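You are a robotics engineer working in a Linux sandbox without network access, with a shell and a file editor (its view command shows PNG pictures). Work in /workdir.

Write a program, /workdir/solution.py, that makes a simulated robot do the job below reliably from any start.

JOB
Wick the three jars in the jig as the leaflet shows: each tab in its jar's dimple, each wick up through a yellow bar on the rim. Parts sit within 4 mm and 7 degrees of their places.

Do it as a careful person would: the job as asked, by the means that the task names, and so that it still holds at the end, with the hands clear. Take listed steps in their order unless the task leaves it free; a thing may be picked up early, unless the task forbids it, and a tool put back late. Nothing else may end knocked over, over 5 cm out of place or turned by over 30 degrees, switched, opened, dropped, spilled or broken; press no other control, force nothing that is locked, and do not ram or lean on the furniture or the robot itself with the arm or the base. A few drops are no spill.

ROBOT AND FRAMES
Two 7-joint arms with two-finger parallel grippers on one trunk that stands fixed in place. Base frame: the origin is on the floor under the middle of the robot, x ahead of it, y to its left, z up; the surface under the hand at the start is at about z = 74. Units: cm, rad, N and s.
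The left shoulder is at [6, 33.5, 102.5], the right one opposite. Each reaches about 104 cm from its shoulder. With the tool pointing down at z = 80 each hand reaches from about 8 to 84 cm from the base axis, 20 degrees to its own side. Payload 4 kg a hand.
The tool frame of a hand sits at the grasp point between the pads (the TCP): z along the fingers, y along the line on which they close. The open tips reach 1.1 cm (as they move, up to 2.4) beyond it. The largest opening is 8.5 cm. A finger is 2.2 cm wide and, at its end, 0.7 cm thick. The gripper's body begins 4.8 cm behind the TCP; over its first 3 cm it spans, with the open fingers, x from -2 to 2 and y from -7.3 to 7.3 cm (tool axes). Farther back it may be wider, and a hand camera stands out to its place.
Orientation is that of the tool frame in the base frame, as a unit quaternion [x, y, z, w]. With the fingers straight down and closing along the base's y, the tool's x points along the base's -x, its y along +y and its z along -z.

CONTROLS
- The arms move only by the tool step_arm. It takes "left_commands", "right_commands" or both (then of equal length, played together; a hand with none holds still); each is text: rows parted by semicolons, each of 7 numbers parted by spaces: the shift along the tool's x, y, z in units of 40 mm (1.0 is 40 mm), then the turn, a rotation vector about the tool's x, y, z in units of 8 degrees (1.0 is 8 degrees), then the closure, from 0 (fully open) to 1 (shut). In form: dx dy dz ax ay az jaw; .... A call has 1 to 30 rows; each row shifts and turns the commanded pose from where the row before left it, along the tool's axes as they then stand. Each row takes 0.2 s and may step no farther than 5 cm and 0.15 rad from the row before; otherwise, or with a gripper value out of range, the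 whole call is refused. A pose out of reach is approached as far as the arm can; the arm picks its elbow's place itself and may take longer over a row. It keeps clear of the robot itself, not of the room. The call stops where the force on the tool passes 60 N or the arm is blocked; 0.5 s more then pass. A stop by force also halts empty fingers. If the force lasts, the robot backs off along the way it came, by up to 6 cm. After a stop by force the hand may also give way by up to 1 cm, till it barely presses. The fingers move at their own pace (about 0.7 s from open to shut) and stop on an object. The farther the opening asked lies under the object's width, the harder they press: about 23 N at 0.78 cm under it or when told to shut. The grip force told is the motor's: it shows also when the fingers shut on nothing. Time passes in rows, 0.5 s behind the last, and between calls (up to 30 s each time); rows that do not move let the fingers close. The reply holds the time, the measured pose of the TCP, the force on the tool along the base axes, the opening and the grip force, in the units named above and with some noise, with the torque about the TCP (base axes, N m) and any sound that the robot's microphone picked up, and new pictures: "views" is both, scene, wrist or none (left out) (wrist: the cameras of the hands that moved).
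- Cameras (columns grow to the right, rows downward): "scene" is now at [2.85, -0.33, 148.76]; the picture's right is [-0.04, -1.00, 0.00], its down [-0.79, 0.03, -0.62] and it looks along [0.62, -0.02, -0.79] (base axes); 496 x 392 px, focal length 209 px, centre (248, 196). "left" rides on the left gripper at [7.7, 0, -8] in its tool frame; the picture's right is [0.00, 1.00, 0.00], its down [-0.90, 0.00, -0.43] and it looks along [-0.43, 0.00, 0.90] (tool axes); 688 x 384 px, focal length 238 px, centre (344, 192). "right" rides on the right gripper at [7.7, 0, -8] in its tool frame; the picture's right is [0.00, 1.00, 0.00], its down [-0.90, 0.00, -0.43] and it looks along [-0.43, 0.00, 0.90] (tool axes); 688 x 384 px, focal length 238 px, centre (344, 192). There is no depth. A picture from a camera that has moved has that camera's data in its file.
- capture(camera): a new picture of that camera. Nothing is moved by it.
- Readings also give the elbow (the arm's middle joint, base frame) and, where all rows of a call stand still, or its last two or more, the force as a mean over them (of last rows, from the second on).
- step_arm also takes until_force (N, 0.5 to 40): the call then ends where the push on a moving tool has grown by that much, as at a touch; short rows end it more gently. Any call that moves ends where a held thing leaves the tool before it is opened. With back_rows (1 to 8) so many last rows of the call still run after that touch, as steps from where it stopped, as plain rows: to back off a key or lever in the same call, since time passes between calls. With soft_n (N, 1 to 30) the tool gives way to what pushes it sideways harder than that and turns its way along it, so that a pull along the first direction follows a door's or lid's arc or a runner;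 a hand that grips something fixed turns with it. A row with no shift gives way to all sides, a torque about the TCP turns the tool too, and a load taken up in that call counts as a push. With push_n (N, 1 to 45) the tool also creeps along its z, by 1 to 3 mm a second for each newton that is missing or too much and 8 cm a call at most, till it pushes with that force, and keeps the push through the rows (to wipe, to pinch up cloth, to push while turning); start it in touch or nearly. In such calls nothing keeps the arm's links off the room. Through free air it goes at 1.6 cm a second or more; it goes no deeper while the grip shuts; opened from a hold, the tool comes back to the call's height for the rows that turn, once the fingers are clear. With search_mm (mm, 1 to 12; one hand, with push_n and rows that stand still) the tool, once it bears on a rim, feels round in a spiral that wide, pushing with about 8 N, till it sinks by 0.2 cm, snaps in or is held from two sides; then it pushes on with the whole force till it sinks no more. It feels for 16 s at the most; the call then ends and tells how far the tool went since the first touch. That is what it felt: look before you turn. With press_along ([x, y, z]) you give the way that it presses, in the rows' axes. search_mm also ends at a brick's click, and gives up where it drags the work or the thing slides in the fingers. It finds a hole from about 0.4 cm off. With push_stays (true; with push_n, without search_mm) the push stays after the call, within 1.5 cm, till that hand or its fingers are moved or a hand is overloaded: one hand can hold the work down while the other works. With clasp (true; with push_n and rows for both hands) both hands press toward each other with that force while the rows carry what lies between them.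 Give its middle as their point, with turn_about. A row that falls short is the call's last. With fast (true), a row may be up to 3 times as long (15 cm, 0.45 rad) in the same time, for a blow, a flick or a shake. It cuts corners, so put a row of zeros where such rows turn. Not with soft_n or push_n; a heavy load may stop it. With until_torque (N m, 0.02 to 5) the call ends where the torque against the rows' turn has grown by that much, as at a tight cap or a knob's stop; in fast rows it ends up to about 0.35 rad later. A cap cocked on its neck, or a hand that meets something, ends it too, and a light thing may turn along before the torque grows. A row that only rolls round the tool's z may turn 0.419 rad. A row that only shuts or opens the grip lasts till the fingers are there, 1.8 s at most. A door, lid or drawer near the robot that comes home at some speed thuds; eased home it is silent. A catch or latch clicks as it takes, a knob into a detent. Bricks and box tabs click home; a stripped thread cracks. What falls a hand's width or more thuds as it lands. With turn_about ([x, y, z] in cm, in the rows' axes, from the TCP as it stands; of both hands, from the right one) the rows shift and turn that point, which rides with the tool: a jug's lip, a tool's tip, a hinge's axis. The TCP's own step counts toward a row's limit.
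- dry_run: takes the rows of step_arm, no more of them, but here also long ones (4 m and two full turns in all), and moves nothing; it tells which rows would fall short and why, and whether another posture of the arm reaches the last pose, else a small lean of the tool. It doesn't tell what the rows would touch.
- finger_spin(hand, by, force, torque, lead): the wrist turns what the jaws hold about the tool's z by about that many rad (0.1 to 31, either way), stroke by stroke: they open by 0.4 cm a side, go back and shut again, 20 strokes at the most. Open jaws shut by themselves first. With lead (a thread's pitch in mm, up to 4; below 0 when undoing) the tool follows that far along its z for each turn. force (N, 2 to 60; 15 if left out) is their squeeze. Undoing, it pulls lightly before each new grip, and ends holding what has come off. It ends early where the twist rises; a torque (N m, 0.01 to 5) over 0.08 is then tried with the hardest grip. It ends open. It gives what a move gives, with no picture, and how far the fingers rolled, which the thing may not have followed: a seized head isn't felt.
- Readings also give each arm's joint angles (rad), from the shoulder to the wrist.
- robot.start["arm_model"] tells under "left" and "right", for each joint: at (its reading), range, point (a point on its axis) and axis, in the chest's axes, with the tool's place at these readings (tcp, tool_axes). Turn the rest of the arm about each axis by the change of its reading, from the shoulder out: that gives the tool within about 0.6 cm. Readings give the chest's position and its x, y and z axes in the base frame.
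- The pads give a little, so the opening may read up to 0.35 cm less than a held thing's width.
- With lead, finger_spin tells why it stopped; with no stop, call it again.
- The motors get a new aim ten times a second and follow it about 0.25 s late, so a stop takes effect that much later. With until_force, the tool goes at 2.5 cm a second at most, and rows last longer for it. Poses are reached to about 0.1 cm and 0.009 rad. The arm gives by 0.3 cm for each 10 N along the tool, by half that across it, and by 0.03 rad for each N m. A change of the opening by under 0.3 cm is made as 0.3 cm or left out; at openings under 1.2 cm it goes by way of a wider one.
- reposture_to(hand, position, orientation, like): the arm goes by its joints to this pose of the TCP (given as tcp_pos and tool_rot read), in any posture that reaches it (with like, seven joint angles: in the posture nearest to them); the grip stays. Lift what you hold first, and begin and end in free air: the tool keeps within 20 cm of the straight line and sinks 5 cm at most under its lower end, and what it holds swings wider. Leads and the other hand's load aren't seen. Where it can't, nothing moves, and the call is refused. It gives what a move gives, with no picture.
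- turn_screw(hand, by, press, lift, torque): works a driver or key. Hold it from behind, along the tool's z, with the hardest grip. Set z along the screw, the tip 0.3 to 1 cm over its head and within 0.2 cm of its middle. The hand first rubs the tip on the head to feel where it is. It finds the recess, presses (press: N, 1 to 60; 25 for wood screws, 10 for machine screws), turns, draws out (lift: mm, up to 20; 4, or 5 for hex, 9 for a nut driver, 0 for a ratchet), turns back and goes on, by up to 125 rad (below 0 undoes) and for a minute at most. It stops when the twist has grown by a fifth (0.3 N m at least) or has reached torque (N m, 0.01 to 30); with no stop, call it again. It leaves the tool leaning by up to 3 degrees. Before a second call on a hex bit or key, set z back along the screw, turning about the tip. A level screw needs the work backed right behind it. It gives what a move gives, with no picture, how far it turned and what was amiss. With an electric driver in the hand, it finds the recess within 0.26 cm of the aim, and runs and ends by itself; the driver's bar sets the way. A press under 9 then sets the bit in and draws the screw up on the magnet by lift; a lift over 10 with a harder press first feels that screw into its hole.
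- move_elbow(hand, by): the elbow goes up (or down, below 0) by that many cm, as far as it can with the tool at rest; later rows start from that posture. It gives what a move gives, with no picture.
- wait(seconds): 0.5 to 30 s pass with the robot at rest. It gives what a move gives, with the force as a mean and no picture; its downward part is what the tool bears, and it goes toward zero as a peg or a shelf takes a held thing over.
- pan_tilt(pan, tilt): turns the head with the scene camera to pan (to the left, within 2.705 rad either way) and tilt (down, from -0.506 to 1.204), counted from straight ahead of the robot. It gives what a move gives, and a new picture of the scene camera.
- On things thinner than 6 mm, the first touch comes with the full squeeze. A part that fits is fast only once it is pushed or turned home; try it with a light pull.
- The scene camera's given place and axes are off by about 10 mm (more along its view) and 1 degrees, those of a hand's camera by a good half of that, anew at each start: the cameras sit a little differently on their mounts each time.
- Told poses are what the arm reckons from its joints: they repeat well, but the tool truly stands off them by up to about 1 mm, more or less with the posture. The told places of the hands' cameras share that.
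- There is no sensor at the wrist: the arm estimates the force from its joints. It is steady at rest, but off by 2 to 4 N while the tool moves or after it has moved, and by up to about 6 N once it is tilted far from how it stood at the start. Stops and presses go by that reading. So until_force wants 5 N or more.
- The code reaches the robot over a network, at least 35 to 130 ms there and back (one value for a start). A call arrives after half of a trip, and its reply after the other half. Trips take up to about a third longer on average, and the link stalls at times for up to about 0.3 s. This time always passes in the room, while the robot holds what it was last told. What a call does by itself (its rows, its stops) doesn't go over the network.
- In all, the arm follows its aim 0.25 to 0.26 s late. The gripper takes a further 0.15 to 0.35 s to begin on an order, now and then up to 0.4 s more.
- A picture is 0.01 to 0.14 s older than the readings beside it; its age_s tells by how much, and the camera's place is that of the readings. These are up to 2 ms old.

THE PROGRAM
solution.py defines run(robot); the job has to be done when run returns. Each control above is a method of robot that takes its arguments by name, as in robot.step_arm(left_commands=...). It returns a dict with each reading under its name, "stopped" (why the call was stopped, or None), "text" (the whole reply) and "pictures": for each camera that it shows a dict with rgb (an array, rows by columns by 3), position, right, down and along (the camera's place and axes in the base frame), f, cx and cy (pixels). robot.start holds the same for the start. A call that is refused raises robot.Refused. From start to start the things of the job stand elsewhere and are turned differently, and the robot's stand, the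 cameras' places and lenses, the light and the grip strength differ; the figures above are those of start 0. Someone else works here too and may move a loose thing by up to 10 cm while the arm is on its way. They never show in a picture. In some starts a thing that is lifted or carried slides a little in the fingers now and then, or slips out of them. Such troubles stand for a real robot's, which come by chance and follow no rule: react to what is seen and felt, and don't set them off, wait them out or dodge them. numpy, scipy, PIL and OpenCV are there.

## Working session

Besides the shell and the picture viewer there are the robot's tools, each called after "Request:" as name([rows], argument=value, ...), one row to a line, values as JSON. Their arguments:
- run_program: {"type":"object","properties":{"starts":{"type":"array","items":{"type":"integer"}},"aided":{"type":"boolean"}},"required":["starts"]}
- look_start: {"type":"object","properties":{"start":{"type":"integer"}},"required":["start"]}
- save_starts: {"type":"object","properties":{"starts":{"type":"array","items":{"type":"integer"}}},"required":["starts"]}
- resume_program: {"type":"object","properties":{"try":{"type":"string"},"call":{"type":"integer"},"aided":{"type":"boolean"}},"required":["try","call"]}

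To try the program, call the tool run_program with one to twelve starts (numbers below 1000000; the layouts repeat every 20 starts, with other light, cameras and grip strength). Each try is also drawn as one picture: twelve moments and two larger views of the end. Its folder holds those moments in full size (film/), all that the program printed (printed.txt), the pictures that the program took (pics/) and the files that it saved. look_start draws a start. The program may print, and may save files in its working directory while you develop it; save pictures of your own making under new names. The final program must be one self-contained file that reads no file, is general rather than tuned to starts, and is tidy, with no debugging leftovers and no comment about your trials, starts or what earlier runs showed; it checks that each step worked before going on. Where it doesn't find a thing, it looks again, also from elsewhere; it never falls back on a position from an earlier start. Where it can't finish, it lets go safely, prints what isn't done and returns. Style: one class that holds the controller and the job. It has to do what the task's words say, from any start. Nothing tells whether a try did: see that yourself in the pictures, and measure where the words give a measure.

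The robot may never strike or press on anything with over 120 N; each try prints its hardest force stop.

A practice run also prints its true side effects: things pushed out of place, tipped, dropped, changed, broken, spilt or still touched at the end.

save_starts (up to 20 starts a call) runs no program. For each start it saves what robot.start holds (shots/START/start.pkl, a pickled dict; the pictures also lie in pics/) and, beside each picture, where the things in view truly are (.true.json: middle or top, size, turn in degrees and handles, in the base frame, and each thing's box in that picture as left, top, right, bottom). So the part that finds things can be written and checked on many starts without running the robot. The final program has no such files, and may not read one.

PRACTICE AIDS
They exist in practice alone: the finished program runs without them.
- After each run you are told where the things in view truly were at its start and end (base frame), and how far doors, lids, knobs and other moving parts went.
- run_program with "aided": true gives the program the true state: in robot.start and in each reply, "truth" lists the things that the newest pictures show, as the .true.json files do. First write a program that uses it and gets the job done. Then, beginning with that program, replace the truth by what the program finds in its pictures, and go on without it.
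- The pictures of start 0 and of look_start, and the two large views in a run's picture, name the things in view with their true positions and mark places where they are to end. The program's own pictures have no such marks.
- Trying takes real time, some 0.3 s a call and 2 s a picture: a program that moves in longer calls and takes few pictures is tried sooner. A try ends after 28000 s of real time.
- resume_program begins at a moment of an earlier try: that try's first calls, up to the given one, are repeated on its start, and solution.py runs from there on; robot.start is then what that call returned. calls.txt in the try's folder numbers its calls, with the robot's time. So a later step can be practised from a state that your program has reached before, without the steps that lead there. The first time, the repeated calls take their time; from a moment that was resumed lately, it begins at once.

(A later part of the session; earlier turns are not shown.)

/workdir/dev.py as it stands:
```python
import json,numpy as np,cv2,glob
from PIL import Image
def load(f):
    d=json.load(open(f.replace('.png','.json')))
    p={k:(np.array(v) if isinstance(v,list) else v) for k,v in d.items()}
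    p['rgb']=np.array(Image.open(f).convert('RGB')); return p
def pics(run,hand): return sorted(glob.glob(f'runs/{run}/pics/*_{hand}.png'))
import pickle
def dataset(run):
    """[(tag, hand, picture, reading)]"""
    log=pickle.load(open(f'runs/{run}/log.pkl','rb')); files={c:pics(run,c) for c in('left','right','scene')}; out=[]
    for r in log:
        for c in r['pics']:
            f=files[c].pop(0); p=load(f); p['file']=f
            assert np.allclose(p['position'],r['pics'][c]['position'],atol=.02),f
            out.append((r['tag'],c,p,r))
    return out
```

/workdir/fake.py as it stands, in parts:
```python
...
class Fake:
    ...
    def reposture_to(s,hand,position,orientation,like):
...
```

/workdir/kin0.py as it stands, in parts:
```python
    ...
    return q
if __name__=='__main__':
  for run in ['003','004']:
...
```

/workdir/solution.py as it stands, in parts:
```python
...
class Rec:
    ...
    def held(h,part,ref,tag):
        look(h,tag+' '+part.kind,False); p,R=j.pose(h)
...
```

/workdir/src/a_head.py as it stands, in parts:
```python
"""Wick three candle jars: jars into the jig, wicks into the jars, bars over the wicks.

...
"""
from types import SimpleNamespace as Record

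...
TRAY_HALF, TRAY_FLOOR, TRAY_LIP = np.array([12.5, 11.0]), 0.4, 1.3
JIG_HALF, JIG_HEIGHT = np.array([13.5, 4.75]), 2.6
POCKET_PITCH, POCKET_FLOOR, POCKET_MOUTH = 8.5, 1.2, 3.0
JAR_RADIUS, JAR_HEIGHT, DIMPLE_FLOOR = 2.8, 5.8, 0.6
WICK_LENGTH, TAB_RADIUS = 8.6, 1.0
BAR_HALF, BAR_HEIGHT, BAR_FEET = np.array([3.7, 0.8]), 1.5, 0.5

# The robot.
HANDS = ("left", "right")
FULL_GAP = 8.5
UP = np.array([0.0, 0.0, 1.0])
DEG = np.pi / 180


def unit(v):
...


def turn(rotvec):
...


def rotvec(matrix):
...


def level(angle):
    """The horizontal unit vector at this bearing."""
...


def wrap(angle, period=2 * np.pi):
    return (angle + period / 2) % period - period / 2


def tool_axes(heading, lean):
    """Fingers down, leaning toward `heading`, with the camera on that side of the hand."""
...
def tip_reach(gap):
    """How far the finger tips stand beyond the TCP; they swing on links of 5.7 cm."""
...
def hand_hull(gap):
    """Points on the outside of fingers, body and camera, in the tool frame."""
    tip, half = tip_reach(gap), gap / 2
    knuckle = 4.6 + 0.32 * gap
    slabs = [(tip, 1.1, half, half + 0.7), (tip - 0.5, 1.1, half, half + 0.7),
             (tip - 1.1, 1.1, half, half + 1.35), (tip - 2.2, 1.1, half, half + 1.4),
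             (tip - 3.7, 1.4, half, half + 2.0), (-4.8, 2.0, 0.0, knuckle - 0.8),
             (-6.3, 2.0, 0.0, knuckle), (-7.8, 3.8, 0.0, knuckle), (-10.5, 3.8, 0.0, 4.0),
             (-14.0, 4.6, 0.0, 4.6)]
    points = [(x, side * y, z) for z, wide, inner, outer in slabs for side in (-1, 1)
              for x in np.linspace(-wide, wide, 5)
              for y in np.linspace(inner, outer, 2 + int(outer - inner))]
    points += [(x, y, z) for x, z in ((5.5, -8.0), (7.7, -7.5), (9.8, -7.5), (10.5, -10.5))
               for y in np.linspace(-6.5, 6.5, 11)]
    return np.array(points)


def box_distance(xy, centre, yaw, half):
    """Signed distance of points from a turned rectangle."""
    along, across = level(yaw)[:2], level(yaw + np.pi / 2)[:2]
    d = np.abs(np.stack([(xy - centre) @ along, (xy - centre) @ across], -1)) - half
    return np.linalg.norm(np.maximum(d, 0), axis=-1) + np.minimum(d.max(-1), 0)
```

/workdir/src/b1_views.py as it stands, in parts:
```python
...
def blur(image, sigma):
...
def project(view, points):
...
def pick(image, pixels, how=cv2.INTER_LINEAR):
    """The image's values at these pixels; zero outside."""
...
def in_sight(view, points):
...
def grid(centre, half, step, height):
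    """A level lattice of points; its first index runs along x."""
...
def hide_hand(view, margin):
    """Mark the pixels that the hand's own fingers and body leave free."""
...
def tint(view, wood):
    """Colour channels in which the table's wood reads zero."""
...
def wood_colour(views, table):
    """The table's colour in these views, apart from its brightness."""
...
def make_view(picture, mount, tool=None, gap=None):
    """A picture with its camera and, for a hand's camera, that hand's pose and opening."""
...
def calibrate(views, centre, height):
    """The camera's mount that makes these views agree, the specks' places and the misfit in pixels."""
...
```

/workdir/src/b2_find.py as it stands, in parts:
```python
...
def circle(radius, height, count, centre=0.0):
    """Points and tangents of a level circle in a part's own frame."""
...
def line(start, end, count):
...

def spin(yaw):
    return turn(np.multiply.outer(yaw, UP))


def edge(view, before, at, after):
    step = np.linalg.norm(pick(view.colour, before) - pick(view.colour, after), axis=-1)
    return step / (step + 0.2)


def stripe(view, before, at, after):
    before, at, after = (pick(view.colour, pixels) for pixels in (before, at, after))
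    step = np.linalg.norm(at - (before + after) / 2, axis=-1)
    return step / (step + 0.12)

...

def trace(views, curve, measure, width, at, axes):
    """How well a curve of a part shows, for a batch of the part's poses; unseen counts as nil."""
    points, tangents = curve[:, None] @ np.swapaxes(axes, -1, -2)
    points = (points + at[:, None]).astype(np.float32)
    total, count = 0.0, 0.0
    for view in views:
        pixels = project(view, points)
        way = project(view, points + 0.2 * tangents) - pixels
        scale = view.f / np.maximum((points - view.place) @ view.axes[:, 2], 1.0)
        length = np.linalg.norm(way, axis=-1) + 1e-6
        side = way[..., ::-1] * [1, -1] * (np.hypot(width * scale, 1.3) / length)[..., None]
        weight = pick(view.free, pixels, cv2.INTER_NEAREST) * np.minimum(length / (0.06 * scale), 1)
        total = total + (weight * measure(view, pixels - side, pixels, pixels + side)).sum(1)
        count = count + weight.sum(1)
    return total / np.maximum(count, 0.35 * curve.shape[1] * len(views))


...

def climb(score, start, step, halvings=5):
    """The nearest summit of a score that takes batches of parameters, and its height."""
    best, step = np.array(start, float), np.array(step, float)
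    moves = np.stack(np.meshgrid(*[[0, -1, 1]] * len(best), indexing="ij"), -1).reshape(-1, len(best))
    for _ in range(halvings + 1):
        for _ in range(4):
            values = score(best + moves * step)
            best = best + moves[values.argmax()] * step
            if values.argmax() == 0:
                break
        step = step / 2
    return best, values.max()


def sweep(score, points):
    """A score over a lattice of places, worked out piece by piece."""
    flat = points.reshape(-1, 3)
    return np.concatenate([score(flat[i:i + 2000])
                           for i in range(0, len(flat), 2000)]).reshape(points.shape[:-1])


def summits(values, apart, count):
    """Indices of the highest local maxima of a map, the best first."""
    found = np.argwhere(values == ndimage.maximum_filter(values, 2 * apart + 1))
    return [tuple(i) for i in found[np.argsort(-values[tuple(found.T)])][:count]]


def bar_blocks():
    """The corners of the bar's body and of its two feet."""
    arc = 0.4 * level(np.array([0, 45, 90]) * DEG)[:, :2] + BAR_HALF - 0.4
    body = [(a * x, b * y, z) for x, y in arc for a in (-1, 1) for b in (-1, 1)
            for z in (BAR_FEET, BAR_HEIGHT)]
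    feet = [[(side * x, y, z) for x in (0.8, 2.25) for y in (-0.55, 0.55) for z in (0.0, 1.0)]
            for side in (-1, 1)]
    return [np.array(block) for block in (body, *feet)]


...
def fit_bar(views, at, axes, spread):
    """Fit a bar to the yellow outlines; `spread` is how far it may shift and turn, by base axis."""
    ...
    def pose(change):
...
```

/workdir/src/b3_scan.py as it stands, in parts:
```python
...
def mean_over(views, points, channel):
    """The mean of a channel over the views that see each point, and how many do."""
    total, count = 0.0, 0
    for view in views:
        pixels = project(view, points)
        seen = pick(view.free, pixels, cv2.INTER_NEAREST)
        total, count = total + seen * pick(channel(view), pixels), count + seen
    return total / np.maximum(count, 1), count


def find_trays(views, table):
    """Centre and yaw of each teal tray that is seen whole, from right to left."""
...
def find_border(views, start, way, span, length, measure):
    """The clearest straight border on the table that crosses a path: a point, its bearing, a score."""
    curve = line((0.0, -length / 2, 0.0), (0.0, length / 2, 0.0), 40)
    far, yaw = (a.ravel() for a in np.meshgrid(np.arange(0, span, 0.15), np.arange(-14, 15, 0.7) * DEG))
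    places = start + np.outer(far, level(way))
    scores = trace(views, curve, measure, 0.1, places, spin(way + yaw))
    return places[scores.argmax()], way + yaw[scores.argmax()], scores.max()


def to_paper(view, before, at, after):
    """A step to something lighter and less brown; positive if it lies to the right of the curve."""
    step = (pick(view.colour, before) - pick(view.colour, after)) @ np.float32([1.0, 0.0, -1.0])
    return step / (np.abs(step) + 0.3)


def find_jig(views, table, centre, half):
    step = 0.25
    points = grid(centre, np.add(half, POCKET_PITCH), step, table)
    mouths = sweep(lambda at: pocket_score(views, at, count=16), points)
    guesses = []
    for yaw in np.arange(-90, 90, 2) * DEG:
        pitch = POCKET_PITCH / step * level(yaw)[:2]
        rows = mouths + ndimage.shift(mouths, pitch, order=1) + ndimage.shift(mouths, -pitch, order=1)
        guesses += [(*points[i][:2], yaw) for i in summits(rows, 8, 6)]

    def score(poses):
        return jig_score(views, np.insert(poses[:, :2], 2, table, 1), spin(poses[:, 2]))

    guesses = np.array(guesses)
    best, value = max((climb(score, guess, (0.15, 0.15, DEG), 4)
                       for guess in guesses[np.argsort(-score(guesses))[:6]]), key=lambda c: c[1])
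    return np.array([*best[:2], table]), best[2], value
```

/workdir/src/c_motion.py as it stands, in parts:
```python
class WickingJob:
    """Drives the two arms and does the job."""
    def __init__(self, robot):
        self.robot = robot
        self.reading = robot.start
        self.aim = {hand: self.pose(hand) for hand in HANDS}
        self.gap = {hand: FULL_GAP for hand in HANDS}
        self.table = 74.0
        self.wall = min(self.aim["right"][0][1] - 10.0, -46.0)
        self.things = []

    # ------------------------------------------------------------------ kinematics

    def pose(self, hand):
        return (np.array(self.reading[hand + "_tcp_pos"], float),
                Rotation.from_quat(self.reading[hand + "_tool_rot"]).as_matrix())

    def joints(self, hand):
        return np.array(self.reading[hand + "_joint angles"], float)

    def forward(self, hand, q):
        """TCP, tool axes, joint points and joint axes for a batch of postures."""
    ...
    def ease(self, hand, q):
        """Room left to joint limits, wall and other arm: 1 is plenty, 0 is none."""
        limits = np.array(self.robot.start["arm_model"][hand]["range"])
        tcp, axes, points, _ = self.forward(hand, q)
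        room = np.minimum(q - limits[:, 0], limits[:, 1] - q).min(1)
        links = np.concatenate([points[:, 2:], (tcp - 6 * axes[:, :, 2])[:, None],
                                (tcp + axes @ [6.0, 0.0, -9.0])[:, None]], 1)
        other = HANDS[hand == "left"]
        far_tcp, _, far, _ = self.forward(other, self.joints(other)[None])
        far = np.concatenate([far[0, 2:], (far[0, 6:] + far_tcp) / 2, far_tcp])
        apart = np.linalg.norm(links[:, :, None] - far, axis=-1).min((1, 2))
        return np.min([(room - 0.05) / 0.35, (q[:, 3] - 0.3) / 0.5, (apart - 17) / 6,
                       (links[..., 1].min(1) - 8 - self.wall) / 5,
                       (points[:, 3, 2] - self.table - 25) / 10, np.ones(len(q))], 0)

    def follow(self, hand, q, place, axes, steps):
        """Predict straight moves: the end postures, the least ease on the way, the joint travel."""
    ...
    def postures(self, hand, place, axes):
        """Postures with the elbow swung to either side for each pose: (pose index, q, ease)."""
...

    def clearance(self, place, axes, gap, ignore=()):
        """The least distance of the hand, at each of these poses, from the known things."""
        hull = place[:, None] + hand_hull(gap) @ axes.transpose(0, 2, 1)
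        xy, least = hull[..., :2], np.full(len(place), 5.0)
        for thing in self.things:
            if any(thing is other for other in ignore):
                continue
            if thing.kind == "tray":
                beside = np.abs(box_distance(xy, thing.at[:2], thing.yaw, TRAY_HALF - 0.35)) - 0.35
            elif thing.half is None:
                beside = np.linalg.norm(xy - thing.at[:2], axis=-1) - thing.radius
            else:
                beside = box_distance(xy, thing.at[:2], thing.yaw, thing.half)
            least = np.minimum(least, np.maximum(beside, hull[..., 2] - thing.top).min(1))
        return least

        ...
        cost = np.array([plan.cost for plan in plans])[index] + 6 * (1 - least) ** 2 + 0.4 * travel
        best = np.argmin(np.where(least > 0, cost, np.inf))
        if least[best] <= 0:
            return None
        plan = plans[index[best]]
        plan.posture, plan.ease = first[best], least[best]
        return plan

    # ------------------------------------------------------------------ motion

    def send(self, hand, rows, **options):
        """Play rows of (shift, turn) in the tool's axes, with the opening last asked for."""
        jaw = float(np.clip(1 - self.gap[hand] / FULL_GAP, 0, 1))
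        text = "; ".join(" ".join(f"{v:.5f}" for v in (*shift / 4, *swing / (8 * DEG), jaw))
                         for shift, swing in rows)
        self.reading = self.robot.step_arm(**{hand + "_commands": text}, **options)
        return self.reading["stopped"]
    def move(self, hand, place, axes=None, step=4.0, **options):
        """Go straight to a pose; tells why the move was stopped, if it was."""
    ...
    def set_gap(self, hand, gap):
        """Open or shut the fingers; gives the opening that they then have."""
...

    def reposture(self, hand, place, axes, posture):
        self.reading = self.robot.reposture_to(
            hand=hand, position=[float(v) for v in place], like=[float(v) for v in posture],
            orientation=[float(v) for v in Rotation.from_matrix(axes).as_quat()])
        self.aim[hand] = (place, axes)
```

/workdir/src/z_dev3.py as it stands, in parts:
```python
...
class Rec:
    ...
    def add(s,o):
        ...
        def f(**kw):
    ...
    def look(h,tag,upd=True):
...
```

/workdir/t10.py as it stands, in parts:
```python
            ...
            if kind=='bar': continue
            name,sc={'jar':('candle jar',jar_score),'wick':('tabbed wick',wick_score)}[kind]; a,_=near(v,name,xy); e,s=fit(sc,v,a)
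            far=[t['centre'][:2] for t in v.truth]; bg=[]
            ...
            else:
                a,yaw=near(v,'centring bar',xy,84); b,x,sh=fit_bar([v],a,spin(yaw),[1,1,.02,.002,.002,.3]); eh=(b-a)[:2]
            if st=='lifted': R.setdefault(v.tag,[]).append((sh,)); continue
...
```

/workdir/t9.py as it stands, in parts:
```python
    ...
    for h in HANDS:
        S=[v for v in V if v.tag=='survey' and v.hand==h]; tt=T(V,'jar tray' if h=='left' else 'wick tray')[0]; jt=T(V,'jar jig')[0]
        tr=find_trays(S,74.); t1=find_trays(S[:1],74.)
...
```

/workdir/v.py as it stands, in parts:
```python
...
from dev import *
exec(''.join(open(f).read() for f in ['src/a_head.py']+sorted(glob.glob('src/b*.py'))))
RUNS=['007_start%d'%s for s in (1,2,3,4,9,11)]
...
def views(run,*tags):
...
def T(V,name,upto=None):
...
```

```bash
cd /workdir && python - <<'EOF'
s=open('src/a_head.py').read()
s=s.replace('''BAR_HALF, BAR_HEIGHT, BAR_FEET = np.array([3.7, 0.8]), 1.5, 0.5
''','''BAR_HALF, BAR_HEIGHT, BAR_FEET = np.array([3.7, 0.8]), 1.5, 0.5
LEAFLET_HALF, LEAFLET_HEIGHT, LEAFLET_SLOPE = 26.0, 27.0, 0.35
# Each body as half sizes of a rectangle, a radius around that, and a height.
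BODIES = {"tray": (TRAY_HALF, 0.0, TRAY_LIP), "jig": (JIG_HALF, 0.0, JIG_HEIGHT),
          "jar": (np.zeros(2), JAR_RADIUS, JAR_HEIGHT), "wick": (np.zeros(2), 0.6, WICK_LENGTH),
          "bar": (BAR_HALF, 0.0, BAR_HEIGHT)}
KINDS = ("jar", "wick", "bar")
''')
s=s.replace('''FULL_GAP = 8.5
''','''HAND_FOR = {"jar": "left", "wick": "right", "bar": "right"}
SIDE = {"left": 1, "right": -1}
FULL_GAP = 8.5
CAMERA = np.array([7.7, 0.0, -8.0])
TRAVEL_HEIGHT = 17.5
''')
s=s.replace('''def wrap(''','''def spin(yaw):
    return turn(np.multiply.outer(yaw, UP))


def bearing(v):
    return np.arctan2(v[..., 1], v[..., 0])


def tilt(axes):
    return np.arccos(np.clip(axes[2, 2], -1, 1))


def wrap(''')
s=s.replace("(-14.0, 4.6, 0.0, 4.6)]","(-14.0, 4.6, 0.0, 4.6), (-20.0, 5.5, 0.0, 5.5), (-27.0, 6.0, 0.0, 6.0)]")
a=s.index("def box_distance")
s=s[:a]+'''def beside(thing, points):
    """Signed distance of points from a thing's outline, seen along its own z."""
    half, radius, _ = BODIES[thing.kind]
    out = np.abs((points - thing.at) @ thing.axes[:, :2]) - half
    return np.linalg.norm(np.maximum(out, 0), axis=-1) + np.minimum(out.max(-1), 0) - radius


def distance_to(thing, points):
    """Roughly how far points are from a thing; below zero inside it."""
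    x, y, z = np.moveaxis((points - thing.at) @ thing.axes, -1, 0)
    if thing.kind == "leaflet":
        return np.max([LEAFLET_SLOPE * z - x, np.abs(y) - LEAFLET_HALF, z - LEAFLET_HEIGHT], 0)
    out = beside(thing, points)
    if thing.kind == "tray":
        out = np.abs(out + 0.35) - 0.35
    return np.maximum(out, np.maximum(-z, z - BODIES[thing.kind][2]))


def middle(thing):
    return thing.at + thing.axes[:, 2] * BODIES[thing.kind][2] / 2


def heights(thing):
    """The heights of a thing's lowest and highest point."""
    half, radius, height = BODIES[thing.kind]
    reach = np.abs(thing.axes[2]) @ [*half, height / 2] + radius * np.sin(tilt(thing.axes))
    return middle(thing)[2] - reach, middle(thing)[2] + reach
'''
open('src/a_head.py','w').write(s)

s=open('src/b2_find.py').read()
a=s.index("def spin("); b=s.index("def edge(")
s=s[:a]+s[b:]
a=s.index("def trace("); b=s.index("def climb(")
s=s[:a]+'''def trace(views, contours, at, axes):
    """How well a part's contours show, from 0 to 1, for a batch of its poses.

    A contour is a curve, the measure to take across it, and how far to either side to look.
    """
    total, count = 0.0, 0.0
    for curve, measure, width in contours:
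        points, tangents = curve[:, None] @ np.swapaxes(axes, -1, -2)
        points = points + at[:, None]
        for view in views:
            pixels = project(view, points)
            way = (project(view, points + 0.2 * tangents) - pixels) / 0.2
            scale = view.f / np.maximum((points - view.place) @ view.axes[:, 2], 1.0)
            length = np.linalg.norm(way, axis=-1) + 1e-6
            side = way[..., ::-1] * [1, -1] * (np.hypot(width * scale, 1.3) / length)[..., None]
            weight = pick(view.free, pixels, cv2.INTER_NEAREST) * np.minimum(2.5 * length / scale, 1) ** 2
            total = total + (weight * measure(view, pixels - side, pixels, pixels + side)).sum(1)
            count = count + weight.sum(1)
    return total / np.maximum(count, 0.33 * len(views) * sum(c[0].shape[1] for c in contours))


def rim_contours(count=64):
    rim = JAR_HEIGHT - 0.05
    return [(circle(JAR_RADIUS - 0.16, rim, count), stripe, 0.2),
            (circle(JAR_RADIUS + 0.04, rim, count * 2 // 3), edge, 0.0)]


def tab_contours(count=32):
    return [(circle(TAB_RADIUS, 0.1, count), edge, 0.0)]


def stick_contours(count=28, low=1.0):
    return [(line(low * UP, (WICK_LENGTH - 0.3) * UP, count), bright_stripe, 0.25)]


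def wick_contours(count=32):
    return tab_contours(count) + stick_contours(count)


def pocket_contours(slots, count=40):
    return [(circle(POCKET_MOUTH, JIG_HEIGHT, count, slot * POCKET_PITCH), edge, 0.0) for slot in slots]


def jig_contours(empty):
    """The jig's upper outline and the mouths of its empty pockets."""
    (long, wide), top = JIG_HALF, JIG_HEIGHT
    sides = [line((1 - long, s * wide, top), (long - 1, s * wide, top), 36) for s in (-1, 1)]
    sides += [line((s * long, 1 - wide, top), (s * long, wide - 1, top), 24) for s in (-1, 1)]
    return [(np.concatenate(sides, 1), edge, 0.0)] + pocket_contours(empty)


'''+s[b:]
a=s.index("def sweep("); b=s.index("def summits(")
s=s[:a]+'''def fit_contours(views, contours, at, axes, spread):
    """Fit contours near a pose; `spread` is how far it may shift and turn, by base axis."""
    spread = np.array(spread, float)
    free = np.flatnonzero(spread)
    pivot = np.concatenate([curve[0] for curve, _, _ in contours]).mean(0)
    lever = max(np.linalg.norm(curve[0] - pivot, axis=1).max() for curve, _, _ in contours)

    def poses(values):
        change = np.zeros((len(values), 6))
        change[:, free] = values
        turned = turn(change[:, 3:]) @ axes
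        return at + axes @ pivot + change[:, :3] - turned @ pivot, turned

    def score(values):
        return trace(views, contours, *poses(values)) - 0.04 * ((values / spread[free]) ** 2).sum(1)

    starts = np.zeros((13 * 13, len(free)))
    starts[:, :2] = grid((0, 0), 6, 1, 0.0).reshape(-1, 3)[:, :2] * spread[:2] / 4
    best, _ = climb(score, starts[score(starts).argmax()], np.repeat([0.12, 0.15 / lever], 3)[free], 3)
    at, axes = poses(best[None])
    return at[0], axes[0], trace(views, contours, at, axes)[0]


def sweep(views, contours, points):
    """How well the contours of an upright part show at each point of a lattice."""
    flat = points.reshape(-1, 3)
    return np.concatenate([trace(views, contours, flat[i:i + 2000], np.eye(3))
                           for i in range(0, len(flat), 2000)]).reshape(points.shape[:-1])


'''+s[b:]
open('src/b2_find.py','w').write(s)

s=open('src/b3_scan.py').read()
s=s.replace("scores = trace(views, curve, measure, 0.1, places, spin(way + yaw))","scores = trace(views, [(curve, measure, 0.1)], places, spin(way + yaw))")
s=s.replace('''    """A step to something lighter and less brown; positive if it lies to the right of the curve."""''','''    """A step to something lighter and less brown on the curve's right."""''')
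a=s.index("def find_jig(")
s=s[:a]+'''def find_jig(views, table, centre, half):
    """The empty jig: its place, axes and score."""
    step = 0.25
    points = grid(centre, np.add(half, POCKET_PITCH), step, table)
    mouths = sweep(views, pocket_contours([0], 16), points)
    places, yaws = [], []
    for yaw in np.arange(-90, 90, 2) * DEG:
        pitch = POCKET_PITCH / step * level(yaw)[:2]
        rows = mouths + ndimage.shift(mouths, pitch, order=1) + ndimage.shift(mouths, -pitch, order=1)
        for i in summits(rows, 8, 6):
            places.append(points[i])
            yaws.append(yaw)
    contours, axes = jig_contours((-1, 0, 1)), spin(np.array(yaws))
    return max((fit_contours(views, contours, places[i], axes[i], (0.6, 0.6, 0, 0, 0, 0.06))
                for i in np.argsort(-trace(views, contours, np.array(places), axes))[:5]),
               key=lambda fit: fit[2])


def find_upright(views, contours, points):
    """Fits of an upright, round part at the likeliest points of a lattice."""
    scores = sweep(views, contours(14), points)
    return [fit_contours(views, contours(), points[i], np.eye(3), (0.4, 0.4, 0, 0, 0, 0))
            for i in summits(scores, 8, 10)]


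def find_rods(volume, points, length, count):
    """Middles and directions of straight rods that lie in the highs of a volume."""
    corner, step = points[0, 0, 0], points[1, 0, 0, 0] - points[0, 0, 0, 0]

    def way(angles):
        return np.cos(angles[:, 1:]) * level(angles[:, 0]) + np.sin(angles[:, 1:]) * UP

    def along(rods, share=1.0):
        spots = rods[:, None, :3] + np.linspace(-0.5, 0.5, 15)[:, None] * share * length * way(rods[:, 3:])[:, None]
        return ndimage.map_coordinates(volume, np.moveaxis((spots - corner) / step, -1, 0), order=1).mean(1)

    angles = np.array([(yaw, rise) for rise in np.arange(0, 90, 7) * DEG
                       for yaw in np.arange(0, 2 * np.pi, 7 * DEG / np.cos(rise))])
    seeds = []
    for i in summits(volume, 3, 150):
        rods = np.column_stack([np.tile(points[i], (len(angles), 1)), angles])
        scores = along(rods, 0.5)
        seeds.append((scores.max(), rods[scores.argmax()]))
    found = []
    for score, seed in sorted(seeds, key=lambda seed: -seed[0]):
        if score < 0.2 or len(found) == count:
            break
        if any(abs((seed[:3] - at) @ to) < length / 2 + 0.3
               and np.linalg.norm(np.cross(seed[:3] - at, to)) < 3 * step for at, to in found):
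            continue
        slid = seed + np.outer(np.linspace(-0.5, 0.5, 21) * length, [*way(seed[None, 3:])[0], 0, 0])
        rod = climb(along, slid[along(slid).argmax()], (step, step, step, 0.06, 0.06), 2)[0]
        found.append((rod[:3], way(rod[None, 3:])[0]))
    return found


def lattice(centre, half, step, low, high):
    return np.stack([grid(centre, half, step, z) for z in np.arange(low, high, step)], 2)


def find_bars(views, centre, half, table, supports):
    """Fits of bars that rest on any of their long faces, or lie aslant."""
    points = lattice(centre, half, 0.4, table, table + 12)
    share, count = mean_over(views, points, lambda view: (view.yellow > 0.3).astype(np.float32))
    volume = ndimage.gaussian_filter(((share > 0.75) & (count > 1)).astype(np.float32), 1.2)
    fits = []
    for spot, way in find_rods(volume, points, 2 * BAR_HALF[0], 8):
        flat, tries = spin(bearing(way)), []
        support = min(supports(spot), key=lambda height: abs(height + 0.9 - spot[2]))
        for quarter in range(4):
            roll = turn([quarter * np.pi / 2, 0, 0])
            rest = [*spot[:2], support + (BAR_HALF[1] if quarter % 2 else BAR_HEIGHT / 2)]
            tries.append(fit_bar(views, rest - (flat @ roll)[:, 2] * BAR_HEIGHT / 2, flat @ roll, FLAT))
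            aslant = flat @ turn([0, -np.arcsin(way[2]), 0]) @ roll
            at, axes, score = fit_bar(views, spot - aslant[:, 2] * 0.9, aslant, (1, 1, 1, 0.2, 0.2, 0.3))
            tries.append((at, axes, score - 0.1))
        fits.append(max(tries, key=lambda fit: fit[2]))
    return fits


def pointing(way):
    """Axes with z along this way and y level."""
    return spin(bearing(way)) @ turn([0, np.arccos(np.clip(way[2], -1, 1)), 0])


def find_fallen_wicks(views, centre, half, table):
    """Fits of wicks that lie or lean in any direction."""
    def thin_lights(view):
        rise = cv2.morphologyEx(view.light, cv2.MORPH_TOPHAT, np.ones((7, 7)))
        return blur(rise / (rise + 0.15), 0.8)

    points = lattice(centre, half, 0.2, table, table + 11)
    share, count = mean_over(views, points, thin_lights)
    fits = []
    for spot, way in find_rods(share * (count > 2), points, WICK_LENGTH - 0.6, 10):
        ends = [(spot + (slide - WICK_LENGTH / 2) * to, pointing(to))
                for to in (way, -way) for slide in np.arange(-1.5, 1.6, 0.15)]
        at, axes = (np.array(column) for column in zip(*ends))
        best = trace(views, wick_contours(), at, axes).argmax()
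        at, axes, score = fit_contours(views, wick_contours(), at[best], axes[best], (0.4, 0.4, 0.4, 0.1, 0.1, 0))
        fits.append((at, pointing(axes[:, 2]), score))
    return fits
'''
s=s.replace("        pixels = project(view, points)\n        seen = pick(view.free","        pixels = project(view, points).astype(np.float32)\n        seen = pick(view.free")
open('src/b3_scan.py','w').write(s)
s=open('src/b2_find.py').read()
s=s.replace("def bar_blocks():","FLAT = (1.0, 1.0, 0.0, 0.0, 0.0, 0.3)\n\n\ndef bar_blocks():")
open('src/b2_find.py','w').write(s)
EOF
cat > t11.py <<'EOF'
from v import *
np.set_printoptions(linewidth=200,precision=2,suppress=True)
def floor_of(V):
    trays=[Record(kind='tray',at=np.r_[t['centre'][:2],74],axes=spin(t['yaw']*DEG+np.pi/2*(t['size'][0]<t['size'][1]))) for t in T(V,'jar tray')+T(V,'wick tray')]
    return lambda P:74+.4*np.any([beside(t,P)<0 for t in trays],0)
def rep(fits,kind,tr):
    out=[]
    for a,x,s in sorted(fits,key=lambda f:-f[2])[:5]:
        m=middle(Record(kind=kind,at=a,axes=x)); e=np.array([t['centre'] for t in tr])-m; e=e[np.linalg.norm(e,axis=1).argmin()]
        out.append(f'{s:.2f}'+(f'({np.linalg.norm(e):.2f},{tilt(x)/DEG:.0f})' if np.linalg.norm(e)<2 else 'x'))
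    return ' '.join(out)
if __name__=='__main__':
  for run in RUNS:
    V=views(run,'none'); fl=floor_of(V); L=[v for v in V if v.tag=='survey' and v.hand=='left']; S=[v for v in V if v.tag=='survey' and v.hand=='right']
    cl=np.array(T(V,'jar tray')[0]['centre'])-[5,0,0]; cr=np.array(T(V,'wick tray')[0]['centre'])-[5,0,0]
    t0=time.time(); P=grid(cl,20,.2,74.); P[...,2]=fl(P); print(run[9:],'jar',rep(find_upright(L,rim_contours,P),'jar',T(L,'candle jar')),round(time.time()-t0,1))
    t0=time.time(); P=grid(cr,20,.2,74.); P[...,2]=fl(P); print('  wick',rep(find_upright(S,wick_contours,P),'wick',T(S,'tabbed wick')),round(time.time()-t0,1))
    t0=time.time(); print('  fallen',rep(find_fallen_wicks(S,cr,16,74.),'wick',T(S,'tabbed wick')),round(time.time()-t0,1))
    t0=time.time(); print('  bar',rep(find_bars(S,cr,20,74.,lambda p:[fl(p)]),'bar',T(S,'centring bar')),round(time.time()-t0,1))
    t0=time.time(); a,x,s=find_jig(S,74.,(60,2),(14,18)); print('  jig',(a-T(S,'jar jig')[0]['centre'])[:2],round(s,2),round(time.time()-t0,1))
EOF
python t11.py
```

```text
1 jar 0.69(0.02,0) 0.67(0.07,0) 0.67(0.02,0) 0.45x 0.42x 0.8
  wick 0.80(0.05,0) 0.79(0.04,0) 0.77(0.03,0) 0.47x 0.46x 0.7
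  fallen 0.81(0.09,2) 0.78(0.07,1) 0.77(0.02,1) 0.54x 0.53x 1.2
  bar 0.89(0.09,0) 0.84(0.09,0) 0.82(0.38,21) 0.82(0.36,21) 1.0
  jig [ 0.06 -0.12] 0.63 0.9
2 jar 0.75(0.05,0) 0.74(0.03,0) 0.64(0.10,0) 0.46x 0.39x 0.7
  wick 0.83(0.24,0) 0.82(0.23,0) 0.81(0.24,0) 0.44x 0.43x 0.7
  fallen 0.83(0.31,0) 0.82(0.24,0) 0.81(0.24,0) 0.59x 0.53x 1.1
  bar 0.91(0.10,0) 0.87(0.23,0) 0.86(0.14,0) 0.8
  jig [-0.14  0.11] 0.62 0.9
3 jar 0.73(0.05,0) 0.73(0.15,0) 0.66(0.17,0) 0.43x 0.40x 0.7
  wick 0.82(0.09,0) 0.80(0.05,0) 0.80(0.03,0) 0.49x 0.49x 0.7
  fallen 0.82(0.12,0) 0.81(0.08,1) 0.80(0.17,0) 0.60x 0.57x 1.0
  bar 0.96(0.06,0) 0.96(0.06,0) 0.95(0.13,0) 0.95(0.06,0) 1.0
  jig [-0.05 -0.  ] 0.6 0.9
4 jar 0.73(0.12,0) 0.71(0.16,0) 0.70(0.16,0) 0.43x 0.41x 0.7
  wick 0.83(0.07,0) 0.82(0.08,0) 0.80(0.07,0) 0.49x 0.48x 0.7
  fallen 0.83(0.08,0) 0.82(0.13,1) 0.80(0.15,0) 0.56x 0.43x 1.1
  bar 0.92(0.08,0) 0.91(0.06,0) 0.90(0.12,0) 0.8
  jig [-0.05 -0.06] 0.68 0.9
9 jar 0.72(0.09,0) 0.70(0.12,0) 0.67(0.13,0) 0.46x 0.44x 0.8
  wick 0.81(0.05,0) 0.80(0.03,0) 0.79(0.03,0) 0.55x 0.47x 0.7
  fallen 0.80(0.07,0) 0.80(0.13,0) 0.79(0.08,0) 0.47x 0.43(1.02,31) 1.0
  bar 0.96(0.06,0) 0.96(0.06,0) 0.96(0.07,0) 0.96(0.07,0) 0.84(0.16,180) 1.3
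  jig [-0.03 -0.11] 0.58 0.8
11 jar 0.71(0.05,0) 0.70(0.03,0) 0.59(0.06,0) 0.43x 0.42x 0.7
  wick 0.84(0.11,0) 0.83(0.08,0) 0.83(0.08,0) 0.50x 0.48x 0.7
  fallen 0.84(0.11,0) 0.83(0.10,0) 0.83(0.21,0) 0.45x 0.45x 1.1
  bar 0.94(0.09,0) 0.92(0.10,0) 0.81(0.15,0) 0.8
  jig [-0.07  0.1 ] 0.64 0.9
```

```bash
cd /workdir && python - <<'EOF'
s=open('src/b3_scan.py').read()
s=s.replace("tries.append((at, axes, score - 0.1))","tries.append((at, axes, score - 0.2))")
open('src/b3_scan.py','w').write(s)
s=open('src/b2_find.py').read()
s=s.replace("FLAT = (1.0, 1.0, 0.0, 0.0, 0.0, 0.3)\n\n\n","")
open('src/b2_find.py','w').write(s)
s=open('src/b3_scan.py').read()
s=s.replace("flat @ roll, FLAT))","flat @ roll,\n                                 (1, 1, 0, 0, 0, 0.3)))")
open('src/b3_scan.py','w').write(s)

s=open('src/c_motion.py').read()
a=s.index("        self.table = 74.0"); b=s.index("    # ------------------------------------------------------------------ kinematics")
s=s[:a]+'''        self.mount = {hand: np.zeros(6) for hand in HANDS}
        self.wood = {hand: np.zeros(3) for hand in HANDS}
        self.parked = set()
        self.load = None
        self.table = 74.0
        self.wall = -47.0
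        self.things = []
        self.jig = None
        self.stations = [Record(slot=slot, parts={}, tries=dict.fromkeys(KINDS, 0)) for slot in (1, 0, -1)]

'''+s[b:]
a=s.index("    def clearance("); b=s.index("    # ------------------------------------------------------------------ motion")
s=s[:a]+'''    def floor(self, points):
        """The height of the table, or of a tray's floor, under these points."""
        inside = [beside(tray, points) < 0 for tray in self.known("tray")]
        return self.table + TRAY_FLOOR * np.any([np.zeros(points.shape[:-1]), *inside], 0)

    def clearance(self, place, axes, gap, ignore=()):
        """The least distance of the hand, at each of these poses, from the room and the known things."""
        shape = hand_hull(gap)
        hull = place[:, None] + shape @ axes.transpose(0, 2, 1)
        above = (hull[..., 2] - self.floor(hull)) * np.where(shape[:, 2] > -2, 4.0, 0.5)
        least = np.minimum(above, hull[..., 1] - self.wall - 1).min(1)
        for thing in self.things:
            if not any(thing is other for other in ignore):
                least = np.minimum(least, distance_to(thing, hull).min(1))
        return least

    def choose(self, hand, plans):
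        """The best of these plans, with the posture to begin it in; None if the arm can follow none.

        A plan has a list of poses, joined by straight moves, and a cost of its own.
        """
        plans, best = sorted(plans, key=lambda plan: plan.cost), None
        for first in range(0, len(plans), 150):
            if best and best.total < plans[first].cost + 2.5:
                break
            for plan in self.rehearse(hand, plans[first:first + 150]):
                if best is None or plan.total < best.total:
                    best = plan
        return best

    def rehearse(self, hand, plans):
        """The plans that the arm can follow, once for each posture, with their whole cost."""
        legs = [(np.array([plan.poses[i][0] for plan in plans]),
                 np.array([plan.poses[i][1] for plan in plans])) for i in range(len(plans[0].poses))]
        index, first, least = self.postures(hand, *legs[0])
        q, travel = first, 0.3 * np.linalg.norm(first - self.joints(hand), axis=1)
        for before, (place, axes) in zip(legs, legs[1:]):
            index, first, least, q, travel = (a[least > 0] for a in (index, first, least, q, travel))
            if not len(index):
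                return []
            length = np.linalg.norm(place - before[0], axis=1).max()
            swing = np.linalg.norm(rotvec(axes @ before[1].transpose(0, 2, 1)), axis=1).max()
            q, ease, moved = self.follow(hand, q, place[index], axes[index],
                                         int(max(length / 4, swing / 0.2)) + 1)
            least, travel = np.minimum(least, ease), travel + moved
        return [Record(**vars(plans[index[i]]), posture=first[i],
                       total=plans[index[i]].cost + 6 * (1 - least[i]) ** 2 + 0.4 * travel[i])
                for i in np.flatnonzero(least > 0)]

'''+s[b:]
s=s.replace("""                       (points[:, 3, 2] - self.table - 25) / 10, np.ones(len(q))], 0)""","""                       (points[:, 3, 2] - self.table - 25) / 10,
                       (points[:, 4:, 2].min(1) - self.table - 11) / 4, np.ones(len(q))], 0)""")
a=s.index("    def reposture(")
s=s[:a]+'''    def rise(self, hand):
        """Go straight up until the fingers are above everything on the table."""
        place = self.aim[hand][0]
        if place[2] < self.table + TRAVEL_HEIGHT - 0.5:
            self.move(hand, [*place[:2], self.table + TRAVEL_HEIGHT], step=3.0)

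    def home(self, hand, out=0.0):
        axes = tool_axes(0.0, 5 * DEG)
        plans = [Record(poses=[(np.array([42 - less / 2, SIDE[hand] * (28 + out - less), self.table + 27]),
                                axes)], cost=less) for less in (0, 4, 8, 12)]
        return self.choose(hand, plans)

    def swing_is_clear(self, hand, posture):
        """Whether the arm can go by its joints to a posture without coming near anything."""
        q = np.linspace(self.joints(hand), posture, 12)
        place, axes, _, _ = self.forward(hand, q)
        ease = self.ease(hand, q)
        return ease.min() >= min(ease[0], 0) - 0.1 and self.clearance(place, axes, FULL_GAP)[1:].min() > 1

    def travel(self, hand, plan):
        """Bring the empty hand to a plan's first pose, if need be by way of a pose high and near."""
        self.rise(hand)
        self.parked.discard(hand)
        for stop in ([] if self.swing_is_clear(hand, plan.posture) else [self.home(hand)]) + [plan]:
            if stop is None:
                continue
            place, axes = stop.poses[0]
            try:
                self.reading = self.robot.reposture_to(
                    hand=hand, position=[float(v) for v in place], like=[float(v) for v in stop.posture],
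                    orientation=[float(v) for v in Rotation.from_matrix(axes).as_quat()])
            except self.robot.Refused:
                return False
            arrived = not self.reading["stopped"] and np.linalg.norm(self.pose(hand)[0] - place) < 0.6
            self.aim[hand] = (place, axes) if arrived else self.pose(hand)
            if not arrived:
                return False
        return True

    def park(self, hand):
        plan = self.home(hand, 18.0 if hand == "left" else 4.0)
        if hand not in self.parked and plan and self.travel(hand, plan):
            self.parked.add(hand)
'''
open('src/c_motion.py','w').write(s)
EOF
cat > src/d_look.py <<'EOF'

    # ------------------------------------------------------------------ looking

    def known(self, kind):
        return [thing for thing in self.things if thing.kind == kind]

    def loose(self, kind):
        """The known parts of a kind that are not in their places."""
        return [part for part in self.known(kind)
                if not any(station.parts.get(kind) is part for station in self.stations)]

    def note(self, kind, at, axes):
        self.things.append(Record(kind=kind, at=at, axes=axes))
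        return self.things[-1]

    def forget(self, *things):
        self.things = [thing for thing in self.things if not any(thing is other for other in things)]

    def look(self, hand):
        self.send(hand, [(np.zeros(3), np.zeros(3))] * 2, views="wrist")
        view = make_view(self.reading["pictures"][hand], self.mount[hand], self.pose(hand),
                         self.reading[hand + "_finger_gap"])
        return tint(hide_hand(view, 2 if self.load else 4), self.wood[hand])

    def tour(self, hand, centre, vantages=VANTAGES):
        """Views of the table round a point, from several sides."""
        side, views = SIDE[hand], []
        inward = unit(np.array([58.0, 20.0 * side, centre[2] + 1e-3]) - centre) * [1, 1, 0]
        self.set_gap(hand, FULL_GAP)
        for heading, lean, (x, y, z) in vantages:
            plans = []
            for shift, swing in itertools.product((0, 4, 8, 12), (0, -25, 25, -50, 50)):
                axes = tool_axes((heading * side + swing) * DEG, lean * DEG)
                place = centre + [x, y * side, z] + shift * inward - axes @ CAMERA
                if self.clearance(place[None], axes[None], FULL_GAP)[0] > 2:
                    plans.append(Record(poses=[(place, axes)], cost=shift / 4 + abs(swing) / 25))
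            plan = self.choose(hand, plans)
            if plan and self.travel(hand, plan):
                views.append(self.look(hand))
        return views

    def glance(self, hand):
        """Two slanting views of what the hand has just let go of, from above it."""
        (place, axes), views = self.aim[hand], []
        for angle in (135, 225, 180, 100, 260, 50, 310):
            there = place + 9 * level(bearing(np.cross(UP, axes[:, 1])) + angle * DEG)
            if (self.follow(hand, self.joints(hand)[None], there, axes, 5)[1][0] > 0
                    and self.clearance(np.linspace(self.aim[hand][0], there, 6), axes[None], FULL_GAP).min() > 1):
                self.move(hand, there)
                views.append(self.look(hand))
            if len(views) == 2:
                break
        return views or [self.look(hand)]

    def survey(self, hand):
        """Find the tray on a hand's side, calibrate that hand's camera over it, and find the parts."""
        side = SIDE[hand]
        for x, y in ((53, 22), (58, 34), (58, 10), (44, 22)):
            views = self.tour(hand, np.array([x, y * side, self.table]), OVERVIEW)
            if not views:
                continue
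            self.wood[hand] = wood_colour(views, self.table)
            trays = [tray for tray in find_trays([tint(views[0], self.wood[hand])], self.table)
                     if side * tray[0][1] > 0]
            if not trays:
                continue
            tray = trays[-(side > 0)][0]
            if hand == "right":
                self.find_room(views, tray)
            centre = tray - [4, 3 * side, 0]
            views += self.tour(hand, centre)
            if len(views) < 4:
                continue
            self.mount[hand], specks, misfit = calibrate(views, centre, self.table + TRAY_FLOOR)
            on_tray = np.linalg.norm(specks - tray, axis=1) < 10
            if misfit > 0.4 or on_tray.sum() < 15:
                self.mount[hand] = np.zeros(6)
                continue
            off = np.median(specks[on_tray, 2]) - TRAY_FLOOR - self.table
            self.table += off - np.clip(off, -0.35, 0.35)
            self.wood[hand] = wood_colour(views, self.table)
            views = [tint(view, self.wood[hand]) for view in views]
            for at, yaw in find_trays(views, self.table) or trays:
                self.forget(*[old for old in self.known("tray") if np.linalg.norm(old.at - at) < 10])
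                self.note("tray", at, spin(yaw))
            if not self.locate_jig(hand, views):
                return False
            for kind in KINDS:
                if HAND_FOR[kind] == hand:
                    self.scan(kind, views, centre)
            return True
        return False

    def find_room(self, views, tray):
        """The wall to the right of the right tray, and the leaflet behind the middle of the table."""
        at, _, score = find_border(views, tray - [0, 16, 0], -np.pi / 2, 30, 36, edge)
        self.wall = at[1] + 1 if score > 0.45 else tray[1] - 28
        at, yaw, score = find_border(views, np.array([68, tray[1] + 22, self.table]), 0.0, 25, 14, to_paper)
        self.forget(*self.known("leaflet"))
        if score > 0.4:
            self.note("leaflet", at + [-0.5, 6, 0], spin(yaw))

    def locate_jig(self, hand, views):
        """Find the jig anywhere between the trays; what stands in it is taken to have gone with it."""
        for y in (0, 10, -10, None):
            empty = [station.slot for station in self.stations if not station.parts]
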